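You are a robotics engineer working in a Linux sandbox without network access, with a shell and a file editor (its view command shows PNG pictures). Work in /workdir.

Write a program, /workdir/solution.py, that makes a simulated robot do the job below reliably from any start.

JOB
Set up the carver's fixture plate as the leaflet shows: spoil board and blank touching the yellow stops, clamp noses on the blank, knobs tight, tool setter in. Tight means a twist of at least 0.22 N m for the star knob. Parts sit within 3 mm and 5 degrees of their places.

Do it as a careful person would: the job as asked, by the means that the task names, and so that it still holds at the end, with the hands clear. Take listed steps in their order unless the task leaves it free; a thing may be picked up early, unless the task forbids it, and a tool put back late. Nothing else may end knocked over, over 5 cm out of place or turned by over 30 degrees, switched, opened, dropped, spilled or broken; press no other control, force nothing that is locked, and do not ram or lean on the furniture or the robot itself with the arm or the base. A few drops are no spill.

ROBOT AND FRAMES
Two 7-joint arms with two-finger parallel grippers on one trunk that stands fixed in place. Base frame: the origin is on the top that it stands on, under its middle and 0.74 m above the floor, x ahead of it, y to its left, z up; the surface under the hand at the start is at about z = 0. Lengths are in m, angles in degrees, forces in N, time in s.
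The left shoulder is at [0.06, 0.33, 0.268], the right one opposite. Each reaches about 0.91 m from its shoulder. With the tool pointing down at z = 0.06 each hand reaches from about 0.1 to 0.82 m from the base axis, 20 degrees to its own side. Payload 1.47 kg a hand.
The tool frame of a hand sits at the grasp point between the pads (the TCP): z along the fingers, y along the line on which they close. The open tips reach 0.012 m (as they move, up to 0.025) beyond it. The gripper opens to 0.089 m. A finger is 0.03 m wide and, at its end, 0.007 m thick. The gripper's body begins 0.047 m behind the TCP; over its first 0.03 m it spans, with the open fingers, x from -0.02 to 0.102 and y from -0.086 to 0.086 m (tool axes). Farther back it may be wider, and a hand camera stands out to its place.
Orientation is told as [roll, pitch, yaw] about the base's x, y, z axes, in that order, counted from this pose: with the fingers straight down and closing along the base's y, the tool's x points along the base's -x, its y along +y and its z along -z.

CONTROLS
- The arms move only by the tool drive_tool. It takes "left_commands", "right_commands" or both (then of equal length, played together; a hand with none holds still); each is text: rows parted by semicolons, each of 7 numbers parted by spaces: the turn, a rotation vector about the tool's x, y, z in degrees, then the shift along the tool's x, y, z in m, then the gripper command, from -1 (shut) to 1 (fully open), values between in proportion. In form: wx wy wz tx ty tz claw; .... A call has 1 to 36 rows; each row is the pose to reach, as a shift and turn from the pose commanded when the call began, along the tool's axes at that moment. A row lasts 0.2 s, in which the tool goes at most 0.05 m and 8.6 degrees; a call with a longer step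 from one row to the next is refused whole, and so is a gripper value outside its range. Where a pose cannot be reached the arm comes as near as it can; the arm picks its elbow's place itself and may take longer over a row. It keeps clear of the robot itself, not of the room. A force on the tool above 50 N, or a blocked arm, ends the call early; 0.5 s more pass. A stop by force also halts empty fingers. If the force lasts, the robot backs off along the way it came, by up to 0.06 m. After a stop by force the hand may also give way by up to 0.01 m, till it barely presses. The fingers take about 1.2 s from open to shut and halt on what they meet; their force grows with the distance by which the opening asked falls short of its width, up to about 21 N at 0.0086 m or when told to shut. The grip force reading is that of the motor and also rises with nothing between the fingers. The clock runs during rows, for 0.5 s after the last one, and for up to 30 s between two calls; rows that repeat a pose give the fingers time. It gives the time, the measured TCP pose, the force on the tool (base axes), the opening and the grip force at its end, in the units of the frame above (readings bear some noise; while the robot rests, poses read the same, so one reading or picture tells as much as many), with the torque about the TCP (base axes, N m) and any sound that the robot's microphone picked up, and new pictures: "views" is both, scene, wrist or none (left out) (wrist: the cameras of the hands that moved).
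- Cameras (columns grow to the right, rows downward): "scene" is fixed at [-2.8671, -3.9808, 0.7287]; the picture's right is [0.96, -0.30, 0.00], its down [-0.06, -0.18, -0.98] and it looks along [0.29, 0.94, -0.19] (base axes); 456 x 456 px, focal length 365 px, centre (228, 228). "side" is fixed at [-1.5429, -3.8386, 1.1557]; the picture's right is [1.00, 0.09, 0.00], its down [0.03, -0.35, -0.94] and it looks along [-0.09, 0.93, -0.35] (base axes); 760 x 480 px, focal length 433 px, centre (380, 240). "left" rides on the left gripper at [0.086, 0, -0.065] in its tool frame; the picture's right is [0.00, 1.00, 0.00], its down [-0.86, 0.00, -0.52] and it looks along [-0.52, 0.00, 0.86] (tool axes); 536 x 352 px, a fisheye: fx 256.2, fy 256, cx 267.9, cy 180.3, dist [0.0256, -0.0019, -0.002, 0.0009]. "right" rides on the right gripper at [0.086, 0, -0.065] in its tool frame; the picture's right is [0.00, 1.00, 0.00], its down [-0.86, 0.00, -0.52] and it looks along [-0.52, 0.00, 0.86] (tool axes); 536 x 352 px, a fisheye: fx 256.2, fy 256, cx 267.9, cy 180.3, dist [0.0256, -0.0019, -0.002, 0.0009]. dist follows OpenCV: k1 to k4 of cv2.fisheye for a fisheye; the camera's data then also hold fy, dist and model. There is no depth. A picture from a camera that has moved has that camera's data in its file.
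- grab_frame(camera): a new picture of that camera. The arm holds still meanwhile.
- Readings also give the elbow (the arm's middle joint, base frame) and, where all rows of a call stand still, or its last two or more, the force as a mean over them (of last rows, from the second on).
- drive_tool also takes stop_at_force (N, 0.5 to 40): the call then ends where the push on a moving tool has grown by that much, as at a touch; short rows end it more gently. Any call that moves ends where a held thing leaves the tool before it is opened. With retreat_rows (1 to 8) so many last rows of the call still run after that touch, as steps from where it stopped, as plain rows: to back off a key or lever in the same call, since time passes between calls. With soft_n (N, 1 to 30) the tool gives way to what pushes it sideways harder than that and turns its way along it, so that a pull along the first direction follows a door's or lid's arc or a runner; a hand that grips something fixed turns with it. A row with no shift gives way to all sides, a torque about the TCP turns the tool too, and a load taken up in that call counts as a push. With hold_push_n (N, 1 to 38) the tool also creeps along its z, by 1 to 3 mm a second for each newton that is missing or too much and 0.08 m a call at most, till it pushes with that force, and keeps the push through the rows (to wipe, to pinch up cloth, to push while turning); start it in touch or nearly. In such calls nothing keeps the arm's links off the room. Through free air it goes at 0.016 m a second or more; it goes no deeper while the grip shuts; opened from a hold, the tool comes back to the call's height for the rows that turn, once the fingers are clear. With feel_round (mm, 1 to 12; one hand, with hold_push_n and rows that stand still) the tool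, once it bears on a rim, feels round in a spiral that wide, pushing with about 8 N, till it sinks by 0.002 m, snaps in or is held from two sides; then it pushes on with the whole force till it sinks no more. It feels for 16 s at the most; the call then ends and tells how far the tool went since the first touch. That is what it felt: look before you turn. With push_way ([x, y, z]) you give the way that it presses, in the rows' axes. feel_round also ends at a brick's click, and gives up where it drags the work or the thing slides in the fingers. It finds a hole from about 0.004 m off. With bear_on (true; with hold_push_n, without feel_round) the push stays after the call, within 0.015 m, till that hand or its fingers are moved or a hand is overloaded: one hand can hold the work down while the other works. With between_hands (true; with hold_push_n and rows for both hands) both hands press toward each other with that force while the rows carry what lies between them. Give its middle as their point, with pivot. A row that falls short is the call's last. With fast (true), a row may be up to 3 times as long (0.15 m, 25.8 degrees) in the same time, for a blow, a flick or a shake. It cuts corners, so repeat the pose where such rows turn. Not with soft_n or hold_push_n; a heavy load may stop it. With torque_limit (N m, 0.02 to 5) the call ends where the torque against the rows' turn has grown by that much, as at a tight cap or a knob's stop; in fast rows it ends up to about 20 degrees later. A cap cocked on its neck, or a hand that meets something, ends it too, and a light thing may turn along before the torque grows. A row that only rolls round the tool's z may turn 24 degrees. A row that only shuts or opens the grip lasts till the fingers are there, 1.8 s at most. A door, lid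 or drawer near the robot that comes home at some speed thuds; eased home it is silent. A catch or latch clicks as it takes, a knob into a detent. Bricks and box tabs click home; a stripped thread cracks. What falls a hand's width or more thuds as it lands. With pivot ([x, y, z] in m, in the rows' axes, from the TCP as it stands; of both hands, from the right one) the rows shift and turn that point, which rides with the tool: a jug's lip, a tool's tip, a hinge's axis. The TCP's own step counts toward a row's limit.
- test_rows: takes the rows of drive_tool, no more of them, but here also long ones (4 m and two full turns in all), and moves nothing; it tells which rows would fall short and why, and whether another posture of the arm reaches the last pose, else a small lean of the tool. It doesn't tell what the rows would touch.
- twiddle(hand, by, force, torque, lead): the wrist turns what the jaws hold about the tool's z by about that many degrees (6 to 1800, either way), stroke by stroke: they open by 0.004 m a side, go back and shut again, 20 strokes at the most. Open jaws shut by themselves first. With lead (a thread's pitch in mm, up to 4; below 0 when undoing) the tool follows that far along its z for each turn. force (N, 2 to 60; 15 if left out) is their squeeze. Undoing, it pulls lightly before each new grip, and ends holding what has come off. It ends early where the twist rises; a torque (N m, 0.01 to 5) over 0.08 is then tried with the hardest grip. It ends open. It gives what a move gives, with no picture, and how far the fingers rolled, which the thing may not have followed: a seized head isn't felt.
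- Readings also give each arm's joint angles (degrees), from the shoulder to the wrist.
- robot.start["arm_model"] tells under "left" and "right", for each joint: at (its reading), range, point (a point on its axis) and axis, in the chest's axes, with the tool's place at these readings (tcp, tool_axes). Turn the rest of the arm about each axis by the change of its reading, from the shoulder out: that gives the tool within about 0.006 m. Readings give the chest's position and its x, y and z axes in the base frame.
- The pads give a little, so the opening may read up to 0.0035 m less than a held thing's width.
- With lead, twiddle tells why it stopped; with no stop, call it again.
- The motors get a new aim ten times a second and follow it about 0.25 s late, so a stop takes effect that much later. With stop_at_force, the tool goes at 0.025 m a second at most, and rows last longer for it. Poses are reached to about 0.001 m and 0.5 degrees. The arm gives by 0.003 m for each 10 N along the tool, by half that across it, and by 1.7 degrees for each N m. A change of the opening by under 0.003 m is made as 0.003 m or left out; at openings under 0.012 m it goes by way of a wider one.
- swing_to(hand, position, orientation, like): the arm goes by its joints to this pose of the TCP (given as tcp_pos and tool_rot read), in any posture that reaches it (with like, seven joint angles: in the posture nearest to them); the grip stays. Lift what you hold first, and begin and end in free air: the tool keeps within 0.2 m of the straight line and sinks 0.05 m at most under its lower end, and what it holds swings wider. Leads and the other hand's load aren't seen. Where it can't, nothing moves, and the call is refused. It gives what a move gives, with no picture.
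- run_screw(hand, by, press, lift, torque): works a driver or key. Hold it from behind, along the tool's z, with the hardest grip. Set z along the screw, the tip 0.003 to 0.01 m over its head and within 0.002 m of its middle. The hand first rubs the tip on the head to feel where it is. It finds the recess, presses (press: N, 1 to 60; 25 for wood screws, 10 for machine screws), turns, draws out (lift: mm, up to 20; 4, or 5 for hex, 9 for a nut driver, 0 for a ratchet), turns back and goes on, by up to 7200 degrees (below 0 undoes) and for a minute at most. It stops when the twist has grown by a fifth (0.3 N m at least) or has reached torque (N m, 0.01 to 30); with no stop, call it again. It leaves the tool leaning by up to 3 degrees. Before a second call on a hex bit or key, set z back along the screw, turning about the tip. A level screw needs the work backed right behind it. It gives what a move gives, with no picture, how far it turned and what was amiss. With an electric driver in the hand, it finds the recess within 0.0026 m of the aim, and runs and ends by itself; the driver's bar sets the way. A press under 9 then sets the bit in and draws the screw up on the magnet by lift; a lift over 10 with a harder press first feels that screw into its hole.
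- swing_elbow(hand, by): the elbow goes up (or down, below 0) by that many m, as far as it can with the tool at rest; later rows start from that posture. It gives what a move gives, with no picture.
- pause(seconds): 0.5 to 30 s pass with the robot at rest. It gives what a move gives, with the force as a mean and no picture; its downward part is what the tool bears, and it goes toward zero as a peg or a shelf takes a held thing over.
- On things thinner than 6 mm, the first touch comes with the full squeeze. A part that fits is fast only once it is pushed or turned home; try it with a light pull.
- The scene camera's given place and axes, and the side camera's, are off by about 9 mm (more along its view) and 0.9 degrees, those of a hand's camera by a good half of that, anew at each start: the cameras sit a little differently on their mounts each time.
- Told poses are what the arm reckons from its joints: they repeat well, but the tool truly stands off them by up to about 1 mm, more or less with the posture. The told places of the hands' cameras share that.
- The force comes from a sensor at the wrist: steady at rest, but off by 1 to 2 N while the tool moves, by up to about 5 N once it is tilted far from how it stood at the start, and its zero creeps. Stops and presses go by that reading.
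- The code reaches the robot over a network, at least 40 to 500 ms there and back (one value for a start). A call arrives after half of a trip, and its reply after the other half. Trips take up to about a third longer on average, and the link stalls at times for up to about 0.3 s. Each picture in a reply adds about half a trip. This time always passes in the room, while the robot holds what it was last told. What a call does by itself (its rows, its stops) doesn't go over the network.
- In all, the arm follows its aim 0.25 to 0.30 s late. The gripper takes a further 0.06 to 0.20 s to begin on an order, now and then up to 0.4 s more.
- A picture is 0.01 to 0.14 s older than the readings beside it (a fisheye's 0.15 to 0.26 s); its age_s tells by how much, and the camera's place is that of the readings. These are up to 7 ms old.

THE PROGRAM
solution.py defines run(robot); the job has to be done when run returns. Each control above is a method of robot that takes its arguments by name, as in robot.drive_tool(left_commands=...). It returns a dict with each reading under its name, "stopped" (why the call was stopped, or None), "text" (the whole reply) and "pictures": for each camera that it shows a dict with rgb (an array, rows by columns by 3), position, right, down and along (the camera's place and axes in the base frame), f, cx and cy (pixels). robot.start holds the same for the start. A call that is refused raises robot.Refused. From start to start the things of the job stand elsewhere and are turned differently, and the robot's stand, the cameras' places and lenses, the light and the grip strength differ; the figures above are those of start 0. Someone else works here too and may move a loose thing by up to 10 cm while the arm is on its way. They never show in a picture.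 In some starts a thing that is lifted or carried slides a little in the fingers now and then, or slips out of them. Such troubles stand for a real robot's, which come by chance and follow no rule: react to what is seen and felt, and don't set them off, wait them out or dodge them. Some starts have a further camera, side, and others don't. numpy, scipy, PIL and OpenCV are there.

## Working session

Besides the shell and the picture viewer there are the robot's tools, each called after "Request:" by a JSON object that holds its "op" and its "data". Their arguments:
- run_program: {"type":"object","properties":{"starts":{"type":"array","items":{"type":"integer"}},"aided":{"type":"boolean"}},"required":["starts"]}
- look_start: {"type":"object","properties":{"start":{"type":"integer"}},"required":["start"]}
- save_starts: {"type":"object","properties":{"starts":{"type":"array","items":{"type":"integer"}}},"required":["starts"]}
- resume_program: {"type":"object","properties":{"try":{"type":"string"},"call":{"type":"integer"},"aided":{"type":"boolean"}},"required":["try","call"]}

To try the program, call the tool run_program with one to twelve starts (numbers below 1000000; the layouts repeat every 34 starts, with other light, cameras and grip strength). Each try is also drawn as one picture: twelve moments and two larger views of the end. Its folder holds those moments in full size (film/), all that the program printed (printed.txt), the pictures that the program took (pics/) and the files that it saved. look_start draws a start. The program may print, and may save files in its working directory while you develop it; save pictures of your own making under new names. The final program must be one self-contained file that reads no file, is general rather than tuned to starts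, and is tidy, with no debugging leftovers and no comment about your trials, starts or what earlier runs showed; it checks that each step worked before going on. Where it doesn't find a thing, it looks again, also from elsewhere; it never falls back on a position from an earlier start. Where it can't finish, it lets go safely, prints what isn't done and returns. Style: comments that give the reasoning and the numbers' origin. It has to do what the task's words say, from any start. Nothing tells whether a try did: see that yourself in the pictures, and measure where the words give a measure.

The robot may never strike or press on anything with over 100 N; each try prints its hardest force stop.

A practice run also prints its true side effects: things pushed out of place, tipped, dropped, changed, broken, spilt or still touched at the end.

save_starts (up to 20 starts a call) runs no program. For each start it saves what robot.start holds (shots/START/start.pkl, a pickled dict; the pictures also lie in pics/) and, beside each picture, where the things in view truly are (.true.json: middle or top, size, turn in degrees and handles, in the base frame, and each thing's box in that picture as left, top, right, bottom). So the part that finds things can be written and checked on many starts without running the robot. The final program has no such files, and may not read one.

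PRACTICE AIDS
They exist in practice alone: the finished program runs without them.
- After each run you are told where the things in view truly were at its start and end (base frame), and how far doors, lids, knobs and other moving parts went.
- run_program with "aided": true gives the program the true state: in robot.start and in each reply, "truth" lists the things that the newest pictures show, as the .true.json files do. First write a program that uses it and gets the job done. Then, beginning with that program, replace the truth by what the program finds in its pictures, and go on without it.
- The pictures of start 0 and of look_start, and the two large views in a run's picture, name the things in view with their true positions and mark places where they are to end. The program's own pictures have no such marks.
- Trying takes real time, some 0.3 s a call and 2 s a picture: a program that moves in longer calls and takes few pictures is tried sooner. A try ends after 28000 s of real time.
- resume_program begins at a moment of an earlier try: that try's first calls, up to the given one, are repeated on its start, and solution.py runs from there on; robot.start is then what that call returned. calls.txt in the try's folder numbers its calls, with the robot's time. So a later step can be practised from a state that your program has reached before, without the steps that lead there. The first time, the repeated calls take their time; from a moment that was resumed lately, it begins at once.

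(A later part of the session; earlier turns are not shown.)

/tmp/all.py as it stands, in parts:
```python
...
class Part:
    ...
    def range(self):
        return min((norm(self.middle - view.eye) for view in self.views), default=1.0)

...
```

View /workdir/runs/035_start200/film.png

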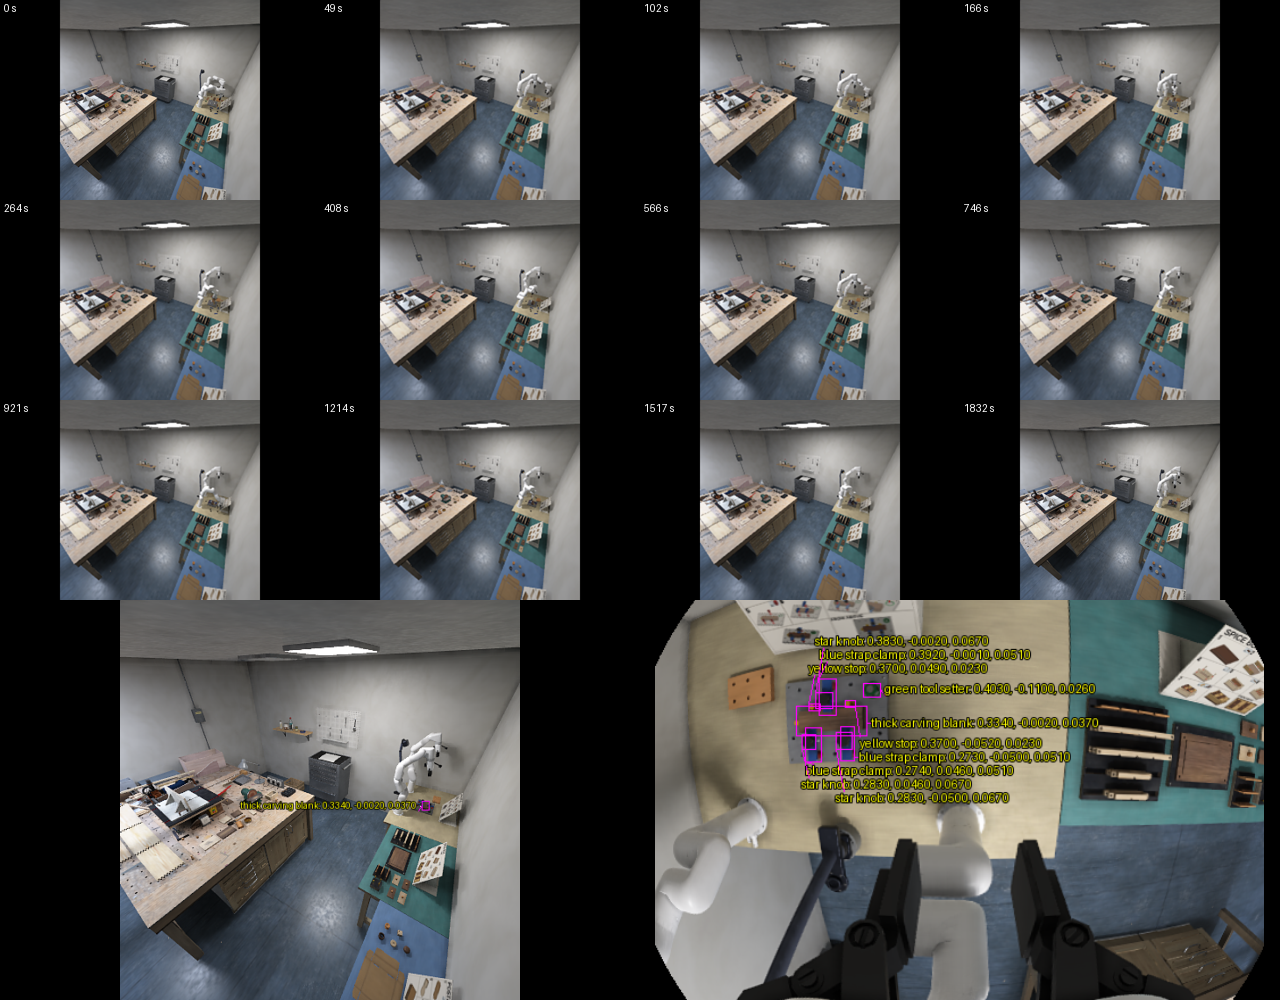

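```bash
cd /workdir && ls runs/035_start200 runs/035_start200/film && cat runs/035_start200/printed.txt && ls runs/035_start200/pics | wc -l && head -c 1500 runs/035_start200/calls.txt
```

```text
runs/035_start200:
calls.txt
film
film.png
pics
printed.txt
solution.py

runs/035_start200/film:
00_0s.png
01_49s.png
02_102s.png
03_166s.png
04_264s.png
05_408s.png
06_566s.png
07_746s.png
08_921s.png
09_1214s.png
10_1517s.png
11_1832s.png
red heel post: the right arm was stopped on its way: stopped (right hand): the held thing left the tool; the commanded pose is now the measured one.
strap clamp: the fingers did not close on it.
strap clamp: the fingers did not close on it.
star knob: it did not come up with the hand.
tool setter: it does not go in.
The fixture is set up.
246
1 3.9 s swing_to
2 6.0 s swing_to
3 7.3 s drive_tool
4 10.4 s swing_to
5 11.8 s drive_tool
6 14.9 s swing_to
7 16.2 s drive_tool
8 19.3 s swing_to
9 20.7 s drive_tool
10 25.1 s swing_to
11 28.8 s swing_to
12 30.1 s drive_tool
13 33.2 s swing_to
14 34.6 s drive_tool
15 37.7 s swing_to
16 39.0 s drive_tool
17 42.1 s swing_to
18 43.5 s drive_tool
19 47.9 s swing_to
20 49.2 s drive_tool
21 52.5 s swing_to
22 53.9 s drive_tool
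23 57.4 s swing_to
24 58.8 s drive_tool
25 61.9 s swing_to
26 63.3 s drive_tool
27 66.0 s swing_to
28 67.4 s drive_tool
29 70.5 s swing_to
30 71.8 s drive_tool
31 78.4 s swing_to
32 79.8 s drive_tool
33 83.6 s swing_to
34 84.9 s drive_tool
35 88.5 s swing_to
36 89.9 s swing_to
37 91.2 s drive_tool
38 94.6 s drive_tool
39 97.1 s swing_to
40 98.6 s swing_to
41 99.9 s drive_tool
42 102.1 s swing_to
43 102.5 s test_rows
44 106.9 s drive_tool
45 108.8 s drive_tool
46 111.0 s drive_tool
47 112.3 s drive_tool
48 115.1 s drive_tool
49 116.8 s drive_tool
50 119.7 s swing_to
51 121.0 s drive_tool
52 121.7 s test_rows
53 126.2 s drive_tool
54 128.6 s drive_tool
55 129.7 s drive_tool
56 131.9 s drive_tool
57 133.0 s drive_tool
58 137.5 s drive_tool
59 139.3 s drive_tool
60 141.0 s drive_tool
61 142.8 s drive_tool
62 144.2 s drive_tool
63 147.0 s drive_tool
64 148.7 s swing_to
65 150.0 s drive_tool
66 152.6 s swing_to
67 153.0 s test_rows
68 157.3 s drive_tool
69 159.3 s drive_tool
70 161.2 s drive_tool
71 162.6 s drive_tool
72 164.5 s drive_tool
73 166.3 s drive_tool
74
```

```bash
cd /workdir && cat > endm.py <<'EOF'
import sys,glob,cv2,numpy as np,os
runs=sorted(glob.glob('runs/'+sys.argv[1]))
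n=int(sys.argv[2]) if len(sys.argv)>2 else 3
rows=[]
for r in runs:
    ps=sorted(glob.glob(r+'/pics/*.png'),key=lambda p:int(os.path.basename(p).split('_')[0]))[-n:]
    ims=[cv2.imread(p) for p in ps]
    ims=[cv2.resize(i,(536,352)) for i in ims]
    for i,p in zip(ims,ps): cv2.putText(i,r[5:]+' '+os.path.basename(p),(60,14),0,.45,(0,255,255),1)
    rows.append(np.hstack(ims))
for k in range(0,len(rows),4):
    cv2.imwrite('v/end%d.png'%(k//4),np.vstack(rows[k:k+4]))
EOF
python3 endm.py '035_*' 3; ls v/end*
```

```text
v/end0.png
v/end1.png
```

View /workdir/v/end0.png

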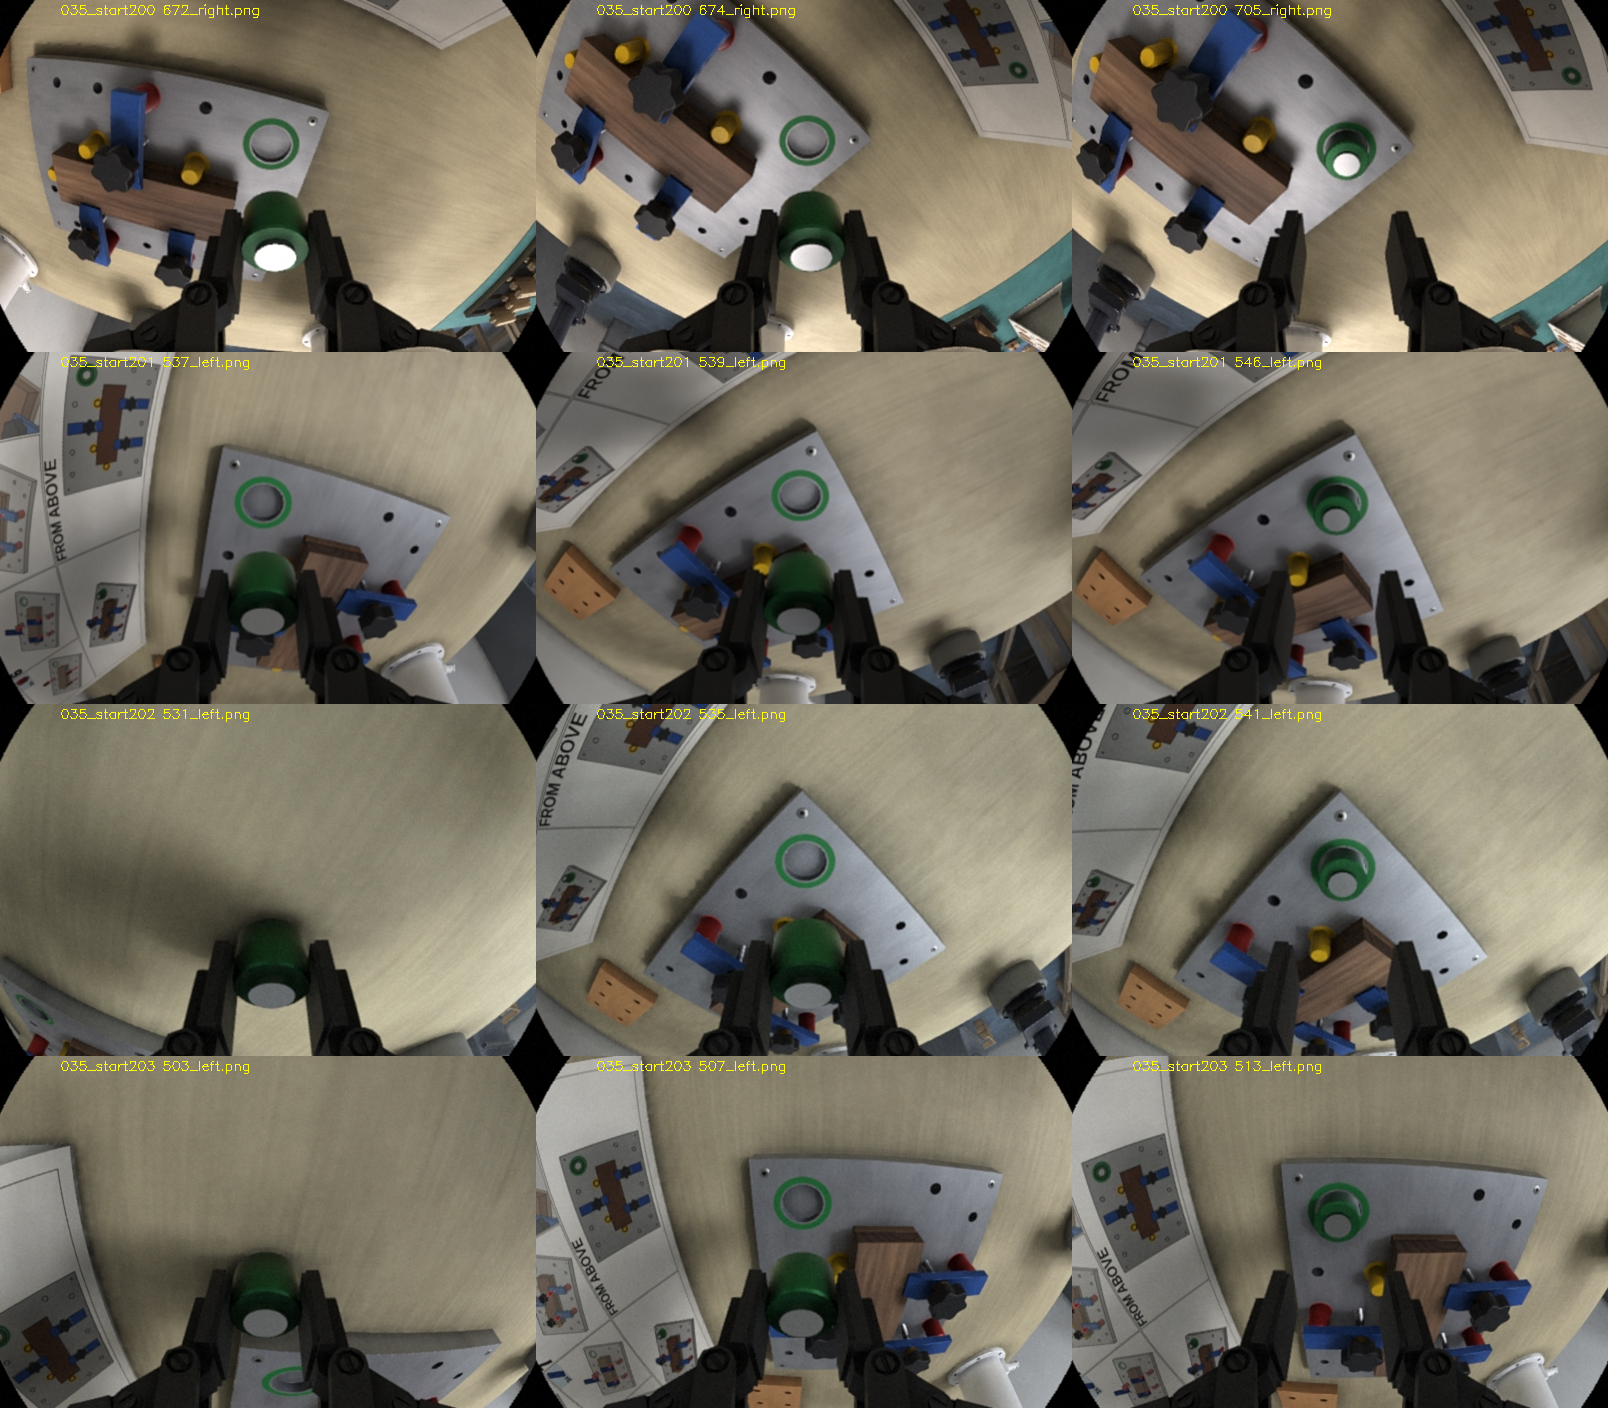

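View /workdir/v/end1.png

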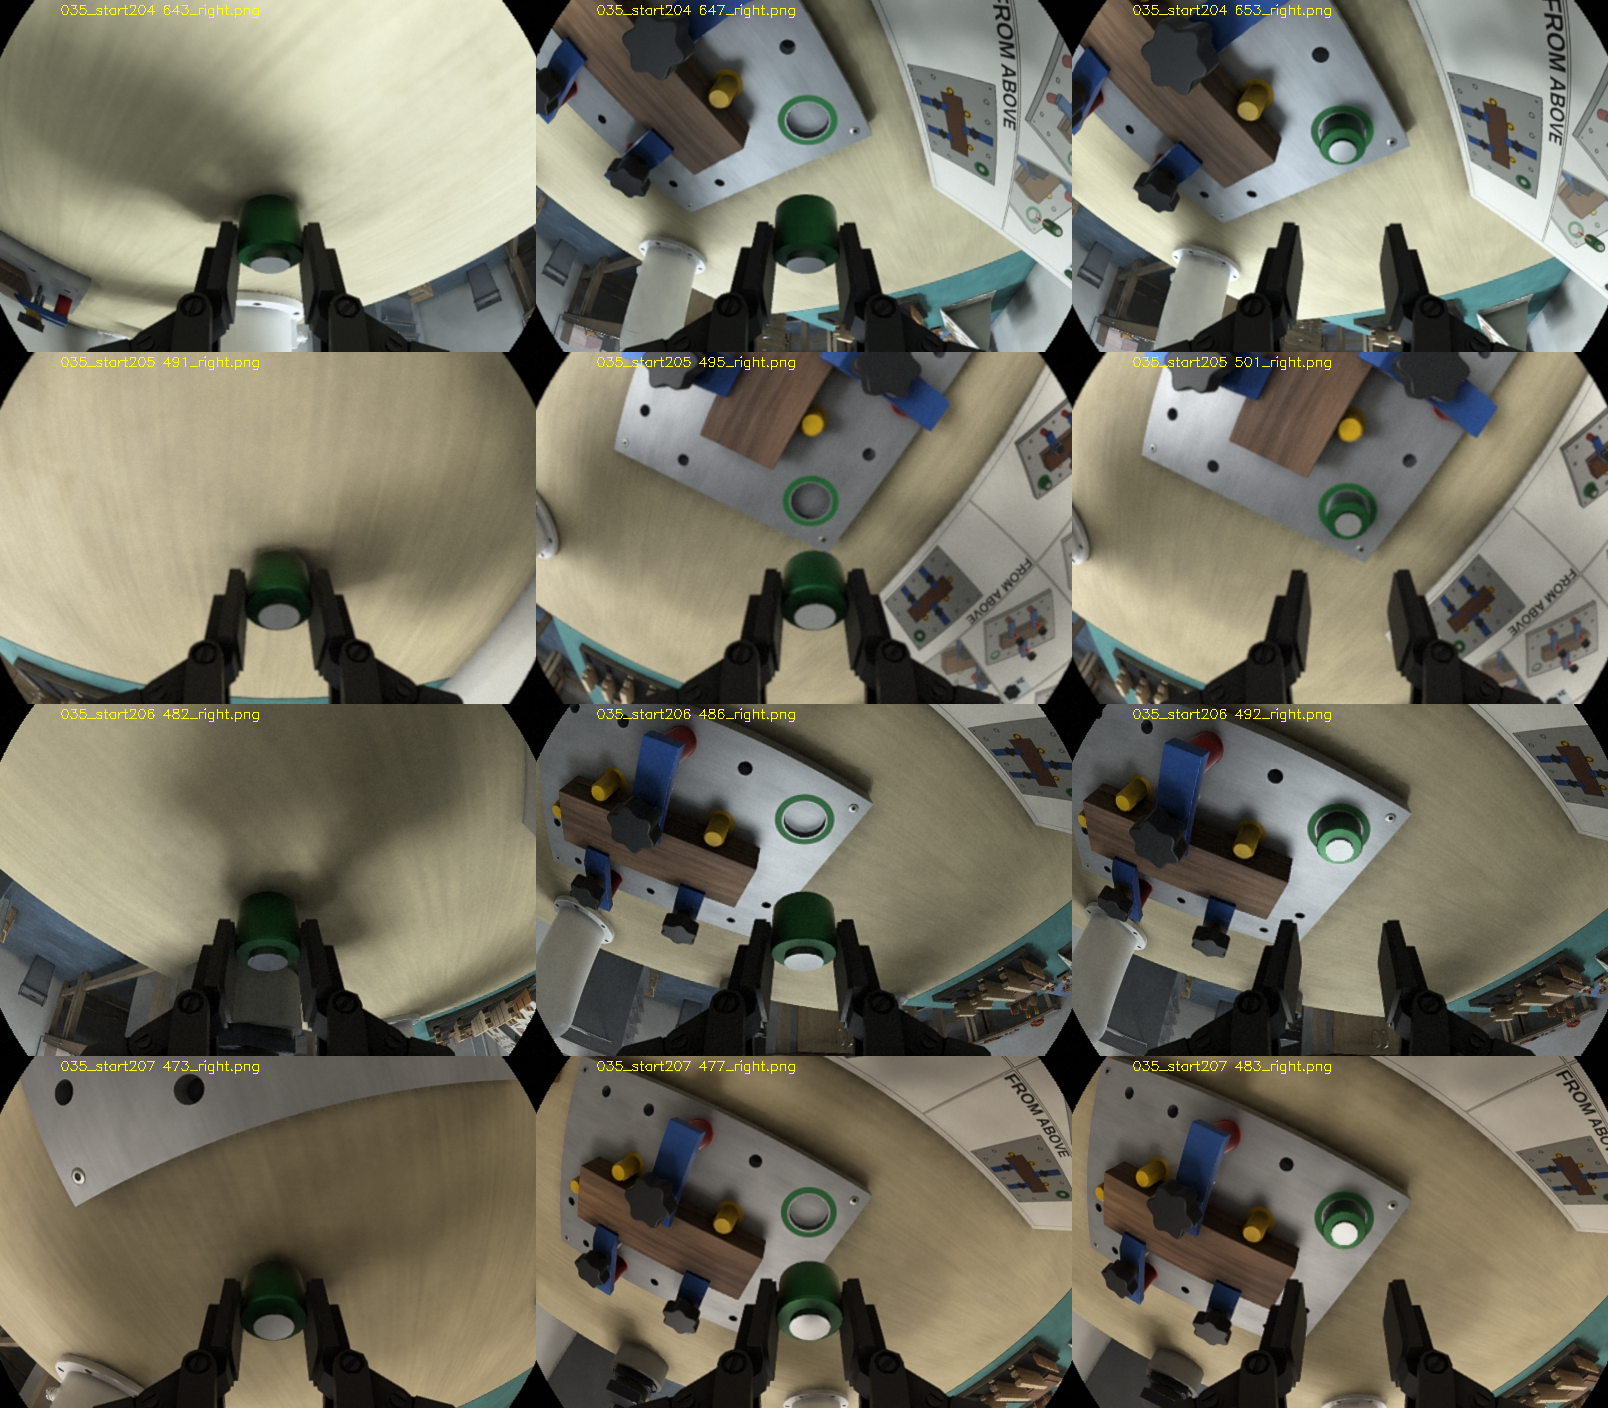

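```bash
cd /workdir && sed -n 520,1000p solution.py
```

```text
            rims = [self.project(apply(T, shape.skin[::7]))]
        origin = np.floor(np.vstack(rims).min(0)).astype(int)
        size = np.ceil(np.vstack(rims).max(0)).astype(int) - origin + 1
        image = np.zeros(size[::-1], np.float32)
        sight = unit(self.eye - apply(T, shape.middle))
        marks = [self.project(apply(T, c)) for c, facing in shape.marks if sight @ T[:3, :3] @ facing > 0.15]
        for value, group in ((1, rims), (0, marks)):
            for rim in group:
                cv2.fillConvexPoly(image, cv2.convexHull(np.round((rim - origin) * 8).astype(np.int32)), value, shift=3)
        return image, origin

    def agreement(self, shape, T):
        """Shares of the silhouette that are in sight (over paint, by half), and of those that have the colour."""
        image, origin = self.silhouette(shape, T)
        uv = np.argwhere(image > 0)[:, ::-1] + origin
        clear, uv = self.at(self.clear, uv).sum(), uv[self.at(self.usable(shape), uv)]
        return (clear + len(uv)) / max(2 * image.sum(), 1), self.mask(shape)[uv[:, 1], uv[:, 0]].mean() if len(uv) else 0.0


# How far a pose may stray from its first guess: shifts along, then turns (radians) about x, y, z.
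RESTING = np.array([0.05, 0.05, 0.0003, 0.004, 0.004, 0.5])
ANYHOW = np.array([0.05, 0.05, 0.006, 0.3, 0.3, 0.5])


def fit(shape, guess, views, leeway=RESTING, axes=np.eye(3), searches=(8, 5, 3, 3), colour=None):
    """Move a pose until the shape's outline lies on the edges in the views.

    Returns the pose and its misfit: 0 if every outline point has an edge on it, 1 if none has
    one within 1.5 px. Blur fattens or thins a shape, so each view gets an outline width of its
    own; all but the last may also slip a little, as the arm's error differs with its posture.
    """
    T, state = guess, np.zeros(6 + 3 * len(views))
    pivot = apply(guess, shape.middle)
    prior = np.r_[leeway, [0.3, 0.4, 0.4] * (len(views) - 1), 0.3, 0.01, 0.01] ** -2.0
    for search in (*searches, None):
        rows, gaps, total = [], [], 0
        for n, view in enumerate(views):
            points, uv, normal = view.outline(shape, T)
            if len(points) < 8:
                continue
            own = np.kron(np.eye(len(views))[n], np.c_[np.ones(len(uv)), normal])
            offset, found = view.edges(colour or shape, uv + normal * (own @ state[6:])[:, None], normal, search or 3)
            total += len(points)
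            world = apply(T, points)
            moves = [*axes.T, *(np.cross(axis, world - apply(T, shape.middle)) for axis in axes.T)]
            slopes = [((view.project(world + 1e-5 * move) - uv) * normal).sum(1) / 1e-5 for move in moves]
            rows.append(np.c_[np.transpose(slopes), own][found])
            gaps.append(offset[found])
        if not rows:
            return T, 1.0
        rows, gaps = np.vstack(rows), np.concatenate(gaps)
        if search is None:
            return T, 1 - np.maximum(1 - (gaps / 1.5) ** 2, 0).sum() / total
        step = np.zeros(len(state))
        for scale in (search, search / 2, search / 4, search / 5):
            # Neighbouring edge points err together, so each counts as if it were good to 1 px only.
            weight = 1 / (1 + ((gaps - rows @ step) / scale) ** 2) ** 2
            step = np.linalg.solve(rows.T * weight @ rows + np.diag(prior), rows.T @ (weight * gaps) - prior * state)
        state += step
        T = (shift(pivot + axes @ state[:3]) @ pose(Rotation.from_rotvec(axes @ state[3:6]).as_matrix())
             @ shift(-pivot) @ guess)


def blobs(mask, least):
    """(pixels, middle) of each patch of a mask that is at least so large, the largest first."""
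    count, labels, stats, middles = cv2.connectedComponentsWithStats(mask.astype(np.uint8))
    order = 1 + np.argsort(-stats[1:, cv2.CC_STAT_AREA])
    return [(labels == k, middles[k]) for k in order if stats[k, cv2.CC_STAT_AREA] >= least]


def guess_poses(view, shape, patch, levels):
    """The few resting poses that best account for a patch of colour, each with its rarity."""
    pixels = np.argwhere(patch)[:, ::-1]
    low, high, middle = pixels.min(0), pixels.max(0), pixels.mean(0)
    rim = int(1.3 * shape.radius * view.focal[0] / norm(view.ground(middle, max(levels)) - view.eye)) + 4
    # A covered pixel counts +1 if it belongs to the patch, -1 if it has another colour, 0 if hidden.
    evidence = np.where(patch, 1, np.minimum(2 * view.mask(shape) - 1, 0)) * view.usable(shape)
    evidence = np.pad(evidence.astype(np.float32), rim)[low[1]:high[1] + 2 * rim + 1, low[0]:high[0] + 2 * rim + 1]
    scored = []
    for level, (turned, yaws, rarity) in itertools.product(levels, shape.rests):
        for yaw in yaws:
            rest = turn(Z, yaw) @ turned
            height = apply(shape.resting(rest, (0, 0), level), shape.middle)[2]
            image, origin = view.silhouette(shape, shape.resting(rest, view.ground(middle, height), level))
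            if (np.array(image.shape) <= evidence.shape).all():
                _, score, _, corner = cv2.minMaxLoc(cv2.matchTemplate(evidence, image, cv2.TM_CCORR))
                spot = view.ground(middle + low - rim + corner - origin, height)
                scored.append((score * (1 - rarity), shape.resting(rest, spot, level), rarity + 0.1 * (level > min(levels))))
    scored.sort(key=lambda guess: -guess[0])
    guesses = []
    for score, T, rarity in scored:
        fresh = all(norm(rotation_between(T, other)) > 0.5 or abs(T[2, 3] - other[2, 3]) > 0.005 for other, _ in guesses)
        # The best of each way to rest is tried too, and the upright pose always, as it is by far the likeliest.
        first = all(norm(T[2, :3] - other[2, :3]) > 0.1 for other, _ in guesses)
        least = 0.8 * (T[2, 2] < 0.9) if first else 0.8 if fresh and len(guesses) < 4 else 1
        if score > max(least * scored[0][0], 0):
            guesses.append((T, rarity))
    return guesses


def hole_doubt(view, T):
    """A clamp's outline is nearly the same both ways round; the dark hole tells its nose end."""
    if abs(T[2, 2]) < 0.7:
        return 0.0
    face = lathe((0.002, 0.01 * (T[2, 2] > 0)))
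    hole, other = (view.project(apply(T, face + sign * CLAMP_HOLE)) for sign in (1, -1))
    blue = view.colours()[2] + np.log(view.mask(CLAMP) + 0.3)
    return 0.3 * ramp(sample(blue, hole).mean() - sample(blue, other).mean(), -0.1, 0.2)


def end_doubt(view, shape, T):
    """A knob's star and the setter's body look the same from both ends.

    The share of the part on which the hub or the button is amiss tells them apart.
    """
    mark = shape.marks[0][0]
    body, end = view.cover([apply(T, piece) for piece in shape.pieces]), view.cover([apply(T, mark)])
    hidden = (apply(inv(T), view.eye) - mark.mean(0))[2] * (mark.mean(0) - shape.middle)[2] < 0
    shown = view.mask(STOP) if shape is KNOB else 1 - view.mask(SETTER)
    return (abs(shown - (end & ~(body & hidden))) * (body | end) * view.clear).sum() / max((body | end).sum(), 1)


class Part:
    """One thing on the bench, in the pose that best suits the views that show it.

    held: its pose in the tool frame while it is in a hand; place: its pose on the plate once fitted;
    picked: the poses from which it has been picked up so far.
    """

    def __init__(self, shape, guesses, views):
        self.shape, self.held, self.place, self.picked = shape, None, None, []
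        self.settle(guesses, views)

    def settle(self, guesses, views):
        def tried(guess, rarity, leeway):
            T, misfit = fit(self.shape, guess, views, leeway)
            # It cannot have sunk into what it lies on.
            T = shift(max(self.shape.lowest(guess) * (leeway is RESTING) - self.shape.lowest(T), 0) * Z) @ T
            doubt = hole_doubt(views[-1], T) if self.shape is CLAMP else 0
            if self.shape in (KNOB, SETTER):
                both = (T, T @ self.shape.reversed) if abs(T[2, 2]) < 0.3 else (T,)
                doubt, T = min(((np.mean([end_doubt(view, self.shape, T) for view in views]), T) for T in both),
                               key=lambda pair: pair[0])
            return misfit + rarity + doubt, misfit, T, rarity

        results = sorted((tried(T, rarity, RESTING) for T, rarity in guesses), key=lambda result: result[0])
        self.guesses = [(T, rarity) for _, _, T, rarity in results]
        if results[0][1] > 0.25 and spread(views, apply(results[0][2], self.shape.middle)) > 25:
            # It may lean on something, which only views from different sides can tell.
            results += [tried(T, rarity + 0.13, ANYHOW) for T, rarity in self.guesses[:3]]
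        _, self.misfit, self.T, _ = min(results, key=lambda result: result[0])
        self.views = views

    def take_in(self, sighting):
        """Weigh a new sighting together with the earlier views that bear it out."""
        earlier = [view for view in self.views if sighting.shown_in(view)]
        earlier.sort(key=lambda view: -norm(view.eye - sighting.middle))
        kept = self.guesses[:1] if earlier and self.shape is sighting.shape else []
        self.shape = sighting.shape
        guesses = [(T @ CLAMP.reversed if self.shape is CLAMP and T[:3, 2] @ self.T[:3, 2] < -0.5 else T, rarity)
                   for T, rarity in sighting.guesses + kept]
        self.settle(guesses, earlier[-2:] + sighting.views)

    def shown_in(self, view):
        seen, coloured = view.agreement(self.shape, self.T)
        return seen > 0.6 and coloured > 0.55

    @property
    def middle(self):
        return apply(self.T, self.shape.middle)

    @property
    def range(self):
        return min((norm(self.middle - view.eye) for view in self.views), default=1.0)

    @property
    def certain(self):
        """Seen from close by; anything but an upright pose that suits well also needs a second view."""
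        plain = self.lean < 3 and self.misfit < 0.28
        return self.range < 0.27 and self.misfit < 0.45 and (plain or spread(self.views, self.middle) > 25)

    @property
    def lean(self):
        return angle(self.T[:3, 2], Z)

    @property
    def bodies(self):
        return [apply(self.T, piece) for piece in (*self.shape.pieces, *(corners for corners, _ in self.shape.marks))]


def spread(views, point):
    """The widest angle between the lines on which views see a point."""
    return max(angle(a.eye - point, b.eye - point) for a in views for b in views)


def sight_circle(view, plate, xy, radius, shape):
    """The pixel of the middle of a ring or hole on the plate, or None if its rim isn't all seen."""
    spokes = lathe((1, 0))
    centre = np.array([*xy, 0.0])
    for search in (5, 2):
        rim = centre + radius * spokes
        uv = view.project(apply(plate, rim))
        outward = view.project(apply(plate, rim + 0.001 * spokes)) - uv
        if not view.at(view.clear, uv).all():
            return None
        offset, found = view.edges(shape, uv, unit(outward), search)
        grown = 0.001 * offset / norm(outward, axis=1)
        for limit in (0.003, 0.001, 0.0005):
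            if found.sum() < 19:
                return None
            terms = np.c_[spokes[:, :2], np.ones(len(spokes))]
            change = np.linalg.lstsq(terms[found], grown[found], rcond=None)[0]
            found &= abs(grown - terms @ change) < limit
        centre[:2] += change[:2]
    return view.project(apply(plate, centre)) if found.sum() >= 19 and abs(change[2]) < 0.0012 else None


def find_plate(views):
    """A rough pose of the plate from its pattern of coloured rings, or None."""
    marks = [(shape, view.ground(middle, PLATE_TOP)[:2]) for view in views for shape in (STOP, POST, SETTER)
             for _, middle in blobs((view.mask(shape) > 0.5) & view.clear, 20)]
    if not marks:
        return None
    spots = np.array([spot for _, spot in marks])
    rings = np.array([xy for xy, _, _ in RINGS])
    alike = np.array([[shape is colour for shape, _ in marks] for _, _, colour in RINGS])
    best = (4.0, None)
    for (i, m), (j, n) in itertools.combinations(np.argwhere(alike), 2):
        drawn, seen = rings[j] - rings[i], spots[n] - spots[m]
        if i == j or abs(norm(drawn) - norm(seen)) > 0.012:
            continue
        T = turn(Z, np.degrees(np.arctan2(seen[1], seen[0]) - np.arctan2(drawn[1], drawn[0])))
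        T[:3, 3] = [*((spots[m] + spots[n] - T[:2, :2] @ (rings[i] + rings[j])) / 2), PLATE_TOP]
        gaps = norm((rings @ T[:2, :2].T + T[:2, 3])[:, None] - spots, axis=2) + ~alike
        score = np.maximum(1 - (gaps.min(1) / 0.015) ** 2, 0).sum()
        if score > best[0]:
            best = (score, T)
    return best[1]


def calibrate(views, plate):
    """The camera's true mount and the plate's pose, from views with the wrist turned in between.

    A mount error turns with the wrist while the plate stays put, which tells the two apart; the
    rings' known spacing gives the camera's height. Returns the mount, the plate and the rms (px).
    """
    def unpack(v):
        return (CAMERA_MOUNT @ pose(Rotation.from_rotvec(v[3:6]).as_matrix(), v[:3]),
                shift([v[6], v[7], 0]) @ plate @ turn(Z, np.degrees(v[8])))

    def gaps(v):
        mount, found = unpack(v)
        for view in views:
            view.set_mount(mount)
        errors = [view.project(apply(found, [*xy, 0])) - uv for view, xy, uv in sightings]
        return np.r_[np.ravel(errors), v[:3] / 0.01, v[3:6] / 0.02]

    sightings, v = [], np.zeros(9)
    for view in views:
        rough = find_plate([view])
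        if rough is not None:
            sightings += [(view, xy, uv) for xy, radius, shape in RINGS
                          if (uv := sight_circle(view, rough, xy, radius, shape)) is not None]
    for _ in range(3):
        if len(sightings) < 12:
            return None, None, np.inf
        result = least_squares(gaps, v, x_scale=0.001, loss="soft_l1", f_scale=0.4)
        v, errors = result.x, gaps(result.x)[:-6]
        sightings = [(view, xy, uv) for view in views for xy, radius, shape in CIRCLES
                     if (uv := sight_circle(view, unpack(v)[1], xy, radius, shape)) is not None]
    return *unpack(v), np.sqrt(np.mean(errors ** 2))


def plate_seen_from(view, plate, near):
    """The plate as this one view has it, best near a point: cancels the arm's posture error."""
    rows, gaps = [], []
    for xy, radius, shape in CIRCLES:
        uv = sight_circle(view, plate, xy, radius, shape)
        if uv is not None:
            spot = apply(plate, [*xy, 0])
            error = 0.2 + 4 * norm((spot - near)[:2])
            rows.append((view.project(spot + 1e-4 * np.eye(3)) - view.project(spot)).T / 1e-4 / error)
            gaps.append((uv - view.project(spot)) / error)
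    if len(rows) < 2:
        return plate
    rows, gaps = np.vstack(rows), np.concatenate(gaps)
    # The arm is told to within about 1 mm, and most of that is already in its own calibration.
    move = least_squares(lambda d: np.r_[rows @ d - gaps, d / (0.001, 0.001, 0.0005)], np.zeros(3),
                         x_scale=0.001, loss="soft_l1").x
    return shift(move) @ plate


def bench_share(views, points):
    """For points on the bench's level: how often they have its colour, and how often they are seen."""
    hits, seen = 0, 0
    for view in views:
        uv = view.project(points)
        visible = view.at(view.clear, uv)
        a, b, _ = view.colours()
        hits = hits + (visible & view.at((abs(a) < 0.11) & (abs(b) < 0.125), uv))
        seen = seen + visible
    return hits, seen


def bench_edge(views, start, direction, across):
    """How far from start the bench's colour reaches along a direction, over a strip across it."""
    steps = np.arange(0, 0.9, 0.005)
    points = start + steps[:, None, None] * direction + across[:, None] * np.cross(Z, direction)
    hits, seen = bench_share(views, points)
    # The edge is where the evidence for the bench's colour stops adding up.
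    last = np.cumsum(hits.sum(1) - 0.3 * seen.sum(1)).argmax()
    return steps[last] if hits[last].any() and seen[last + 1:last + 8].sum() >= 20 else None


def find_leaflet(views, plate):
    """The leaflet's pose: bench colour lies just outside its foot and lower sides, none inside."""
    foot, side = np.linspace(-0.205, 0.205, 30), np.linspace(0.005, 0.1, 10)
    slope = unit(LEAFLET_BODY[1] - LEAFLET_BODY[0])

    def border(inset):
        return np.vstack([np.outer(foot, Y) + inset * (slope if inset > 0 else X)]
                         + [np.outer(side, slope) + sign * (0.21 - inset) * Y for sign in (1, -1)])

    best = plate @ shift([0.19, 0, -PLATE_TOP])
    for inset, reach, swing, count in ((0.02, 0.14, 6, 15), (0.008, 0.024, 3, 9), (0.003, 0.006, 1, 7)):
        steps = np.linspace(-reach, reach, count)
        poses = [best @ shift([x, y, 0]) @ turn(Z, a) for x in steps for y in steps for a in np.linspace(-swing, swing, 5)]
        inside, outside = (np.array([apply(T, points) for T in poses]) for points in (border(inset), border(-inset)))
        scores = bench_share(views, outside)[0].sum(1) - 2 * bench_share(views, inside)[0].sum(1)
        best = poses[scores.argmax()]
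    return best




# --------------------------------------------------------------------------------------- moving

# Apart from the leaflet, the highest thing is a knob set on its stud's tip, at 0.086 m.
CLUTTER = 0.09
HOVER = CLUTTER + 0.015
# Air to leave round the arm's links, which settle up to 0.01 m off the planned posture, and round
# the hand and the robot's own parts, whose places are known better. On its way it takes more.
AIR, CLOSE_AIR, WAY_AIR = 0.016, 0.006, 0.028
# How much of that air may be gone once the arm has settled.
SETTLING = 0.0055
# swing_to wants this much more than drive_tool toward the mast and the other arm.
SWING_AIR = 0.01
# The robot's own guard zones have their margin built in; rows may still land 1 mm off.
GUARD_AIR = 0.002
# Joint travel left unused: elbow and wrist never pass through straight, where the arm's way is
# hard to foresee, and near the last joint's limit drive_tool would swing the elbow out instead.
JOINT_RESERVE = np.radians([(8, 8), (8, 8), (8, 8), (35, 6), (6, 6), (103, 35), (22, 22)])
# With the upper arm twisted further than this (radians), swing_to often finds no way on.
PLAIN_TWIST = 1.5
# An idle arm waits folded high over its own shoulder, where the other can pass under it.
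REST = np.radians([0, -30, 0, 70, 0, 125, 0])
# A joint's weight in the length of a way: the first ones move the most.
JOINT_WEIGHTS = np.array([1, 1, 0.8, 0.8, 0.5, 0.5, 0.3])
# The right arm's links as balls, sized from the other hand's pictures; the left is its mirror image.
# Each is (joint that carries it, x, y, z from the shoulder with all joints at zero, radius).
LINK_BALLS = np.array([
    (0, 0, 0, 0, 0.066), (1, 0, 0.073, 0, 0.062), (1, 0, 0.073, 0.06, 0.06), (1, 0, 0.071, 0.113, 0.06),
    (1, 0, 0, 0.13, 0.057), (2, 0, 0, 0.19, 0.056), (2, 0.005, 0.012, 0.255, 0.057), (2, 0.052, 0.035, 0.293, 0.057),
    (3, 0.052, -0.02, 0.293, 0.056), (3, 0.052, -0.075, 0.293, 0.059), (3, 0.014, -0.075, 0.335, 0.058),
    (3, -0.025, -0.063, 0.375, 0.058), (3, -0.025, 0, 0.385, 0.056), (3, -0.025, 0, 0.44, 0.056),
    (4, -0.025, 0, 0.49, 0.055), (4, -0.025, -0.035, 0.54, 0.048), (4, -0.025, -0.054, 0.59, 0.047),
    (4, -0.025, -0.048, 0.637, 0.052), (5, -0.025, 0.016, 0.636, 0.054), (5, -0.065, 0, 0.636, 0.052),
    (6, -0.101, 0, 0.64, 0.056), (6, -0.101, 0, 0.707, 0.052)])


def hand_balls(opening):
    """The gripper and its camera as (x, y, z, radius) in the tool frame."""
    w, tip = opening / 2, tip_reach(opening)
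    pairs = [(0, w + 0.005, tip - 0.014, 0.019), (0, w + 0.012, tip - 0.046, 0.022),
             (0, min(w + 0.022, 0.06), tip - 0.08, 0.03), (0.003, 0.028, -0.075, 0.037), (0, 0.022, -0.122, 0.045)]
    single = [(-0.04, 0, -0.1, 0.03), (0.058, 0, -0.107, 0.026), (0.092, 0, -0.081, 0.029)]
    return np.array(pairs + [(x, -y, z, r) for x, y, z, r in pairs] + single)


def ball_gap(points, balls):
    """How far each point lies outside the nearest of some balls."""
    return (cdist(points.reshape(-1, 3), balls[:, :3]) - balls[:, 3]).min(1).reshape(points.shape[:-1])


def apply_each(poses, points):
    return (poses[..., :3, :3] @ points[..., None])[..., 0] + poses[..., :3, 3]


def carry(tools, points):
    """Points of the tool frame in the base frame, for each of many tool poses."""
    return points @ tools[:, :3, :3].transpose(0, 2, 1) + tools[:, None, :3, 3]


class Room:
    """What the arms keep clear of. The bench stands in a corner, with walls left and ahead.

    Until they are seen, the walls count as close and the leaflet as standing anywhere.
    """

    def __init__(self):
        self.left, self.front = 0.48, 0.66
        self.leaflet = None

    @property
    def floor(self):
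        return LEAFLET_BODY[:, 2].max() + 0.01 if self.leaflet is None else CLUTTER

    def gap(self, points):
        # The bench is 1.2 m wide; on the next one, nothing tall stands within 0.22 m of it.
        gaps = [self.left - points[..., 1], self.front - points[..., 0], points[..., 1] - self.left + 1.42]
        if self.leaflet is not None:
            local = apply(inv(self.leaflet), points)
            gaps.append((local @ LEAFLET_FACES[:, :3].T + LEAFLET_FACES[:, 3]).max(-1))
        return np.min(gaps, 0)


class Chain:
    """An arm's kinematics, for many postures (radians) at once."""

    def __init__(self, start, side):
        model = start["arm_model"][side]
        chest = pose(Rotation.from_matrix(np.transpose(start["chest axes"])).as_matrix(), start["chest position"])
        self.told = np.radians(model["at"])
        self.limits = np.radians(model["range"]) + JOINT_RESERVE * (1, -1)
        self.points = apply(chest, model["point"])
        self.axes = unit(np.array(model["axis"]) @ chest[:3, :3].T)
        self.tool = chest @ pose(Rotation.from_matrix(np.transpose(model["tool_axes"])).as_matrix(), model["tcp"])
        self.shoulder = self.points[0]
        self.column = COLUMN + (*self.shoulder[:2], 0, 0)
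        self.handed = np.sign(self.axes[0, 2])
        self.carriers = LINK_BALLS[:, 0].astype(int)
        upright = self.shoulder + LINK_BALLS[:, 1:4] * (1, self.handed, 1)
        self.middles = apply_each(inv(self.moves(np.zeros((1, 7)))[0, self.carriers]), upright)

    def moves(self, q):
        """How each link has moved from the posture for which the model was told."""
        K = np.cross(np.eye(3), self.axes[:, None])
        change = (q - self.told)[..., None, None]
        moves = np.tile(np.eye(4), (len(q), 7, 1, 1))
        moves[..., :3, :3] += np.sin(change) * K + (1 - np.cos(change)) * (K @ K)
        moves[..., :3, 3] = self.points - apply_each(moves, self.points)
        for joint in range(1, 7):
            moves[:, joint] = moves[:, joint - 1] @ moves[:, joint]
        return moves

    def forward(self, q):
        """The tool poses, and a point on and the direction of each joint's axis."""
        moves = self.moves(q)
        points = apply_each(moves, self.points)
        return moves[:, 6] @ self.tool, points, apply_each(moves, self.points + self.axes) - points

    def solve(self, targets, q):
        """The postures nearest to q that reach the targets, as drive_tool picks them, and which do."""
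        q, todo = q.copy(), np.arange(len(q))
        for _ in range(25):
            tools, points, axes = self.forward(q[todo])
            turns = Rotation.from_matrix(targets[todo, :3, :3] @ tools[:, :3, :3].transpose(0, 2, 1)).as_rotvec()
            error = np.hstack([targets[todo, :3, 3] - tools[:, :3, 3], 0.3 * turns])
            J = np.concatenate([np.cross(axes, tools[:, None, :3, 3] - points), 0.3 * axes], 2)
            step = (J @ np.linalg.solve(J.transpose(0, 2, 1) @ J + 2e-4 * np.eye(6), error[..., None]))[..., 0]
            q[todo] += step / np.maximum(1, abs(step).max(1, keepdims=True) / 0.35)
            todo = todo[abs(error).max(1) > 2e-4]
            if not len(todo):
                break
        return q, ~np.isin(np.arange(len(q)), todo)

    def postures(self, targets):
        """All postures for each target, with the number of the target that each one reaches.

        With the last joint given, the wrist's place is known; that fixes the elbow's bend, and the
        rest follows in closed form, twice for the wrist and twice again for the shoulder.
        """
        def about(axis, angles):
            return Rotation.from_rotvec(np.outer(angles, axis)).as_matrix()

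        def seen_from(R, v):
            return (v[..., None, :] @ R)[:, 0]

        (tool,), (points,), _ = self.forward(np.zeros((1, 7)))
        upper, fore, hand = np.diff([points[1], points[3], points[5], tool[:3, 3]], axis=0)
        choices = itertools.product(range(len(targets)), np.linspace(*self.limits[6], 42)[1:-1], (1, -1))
```

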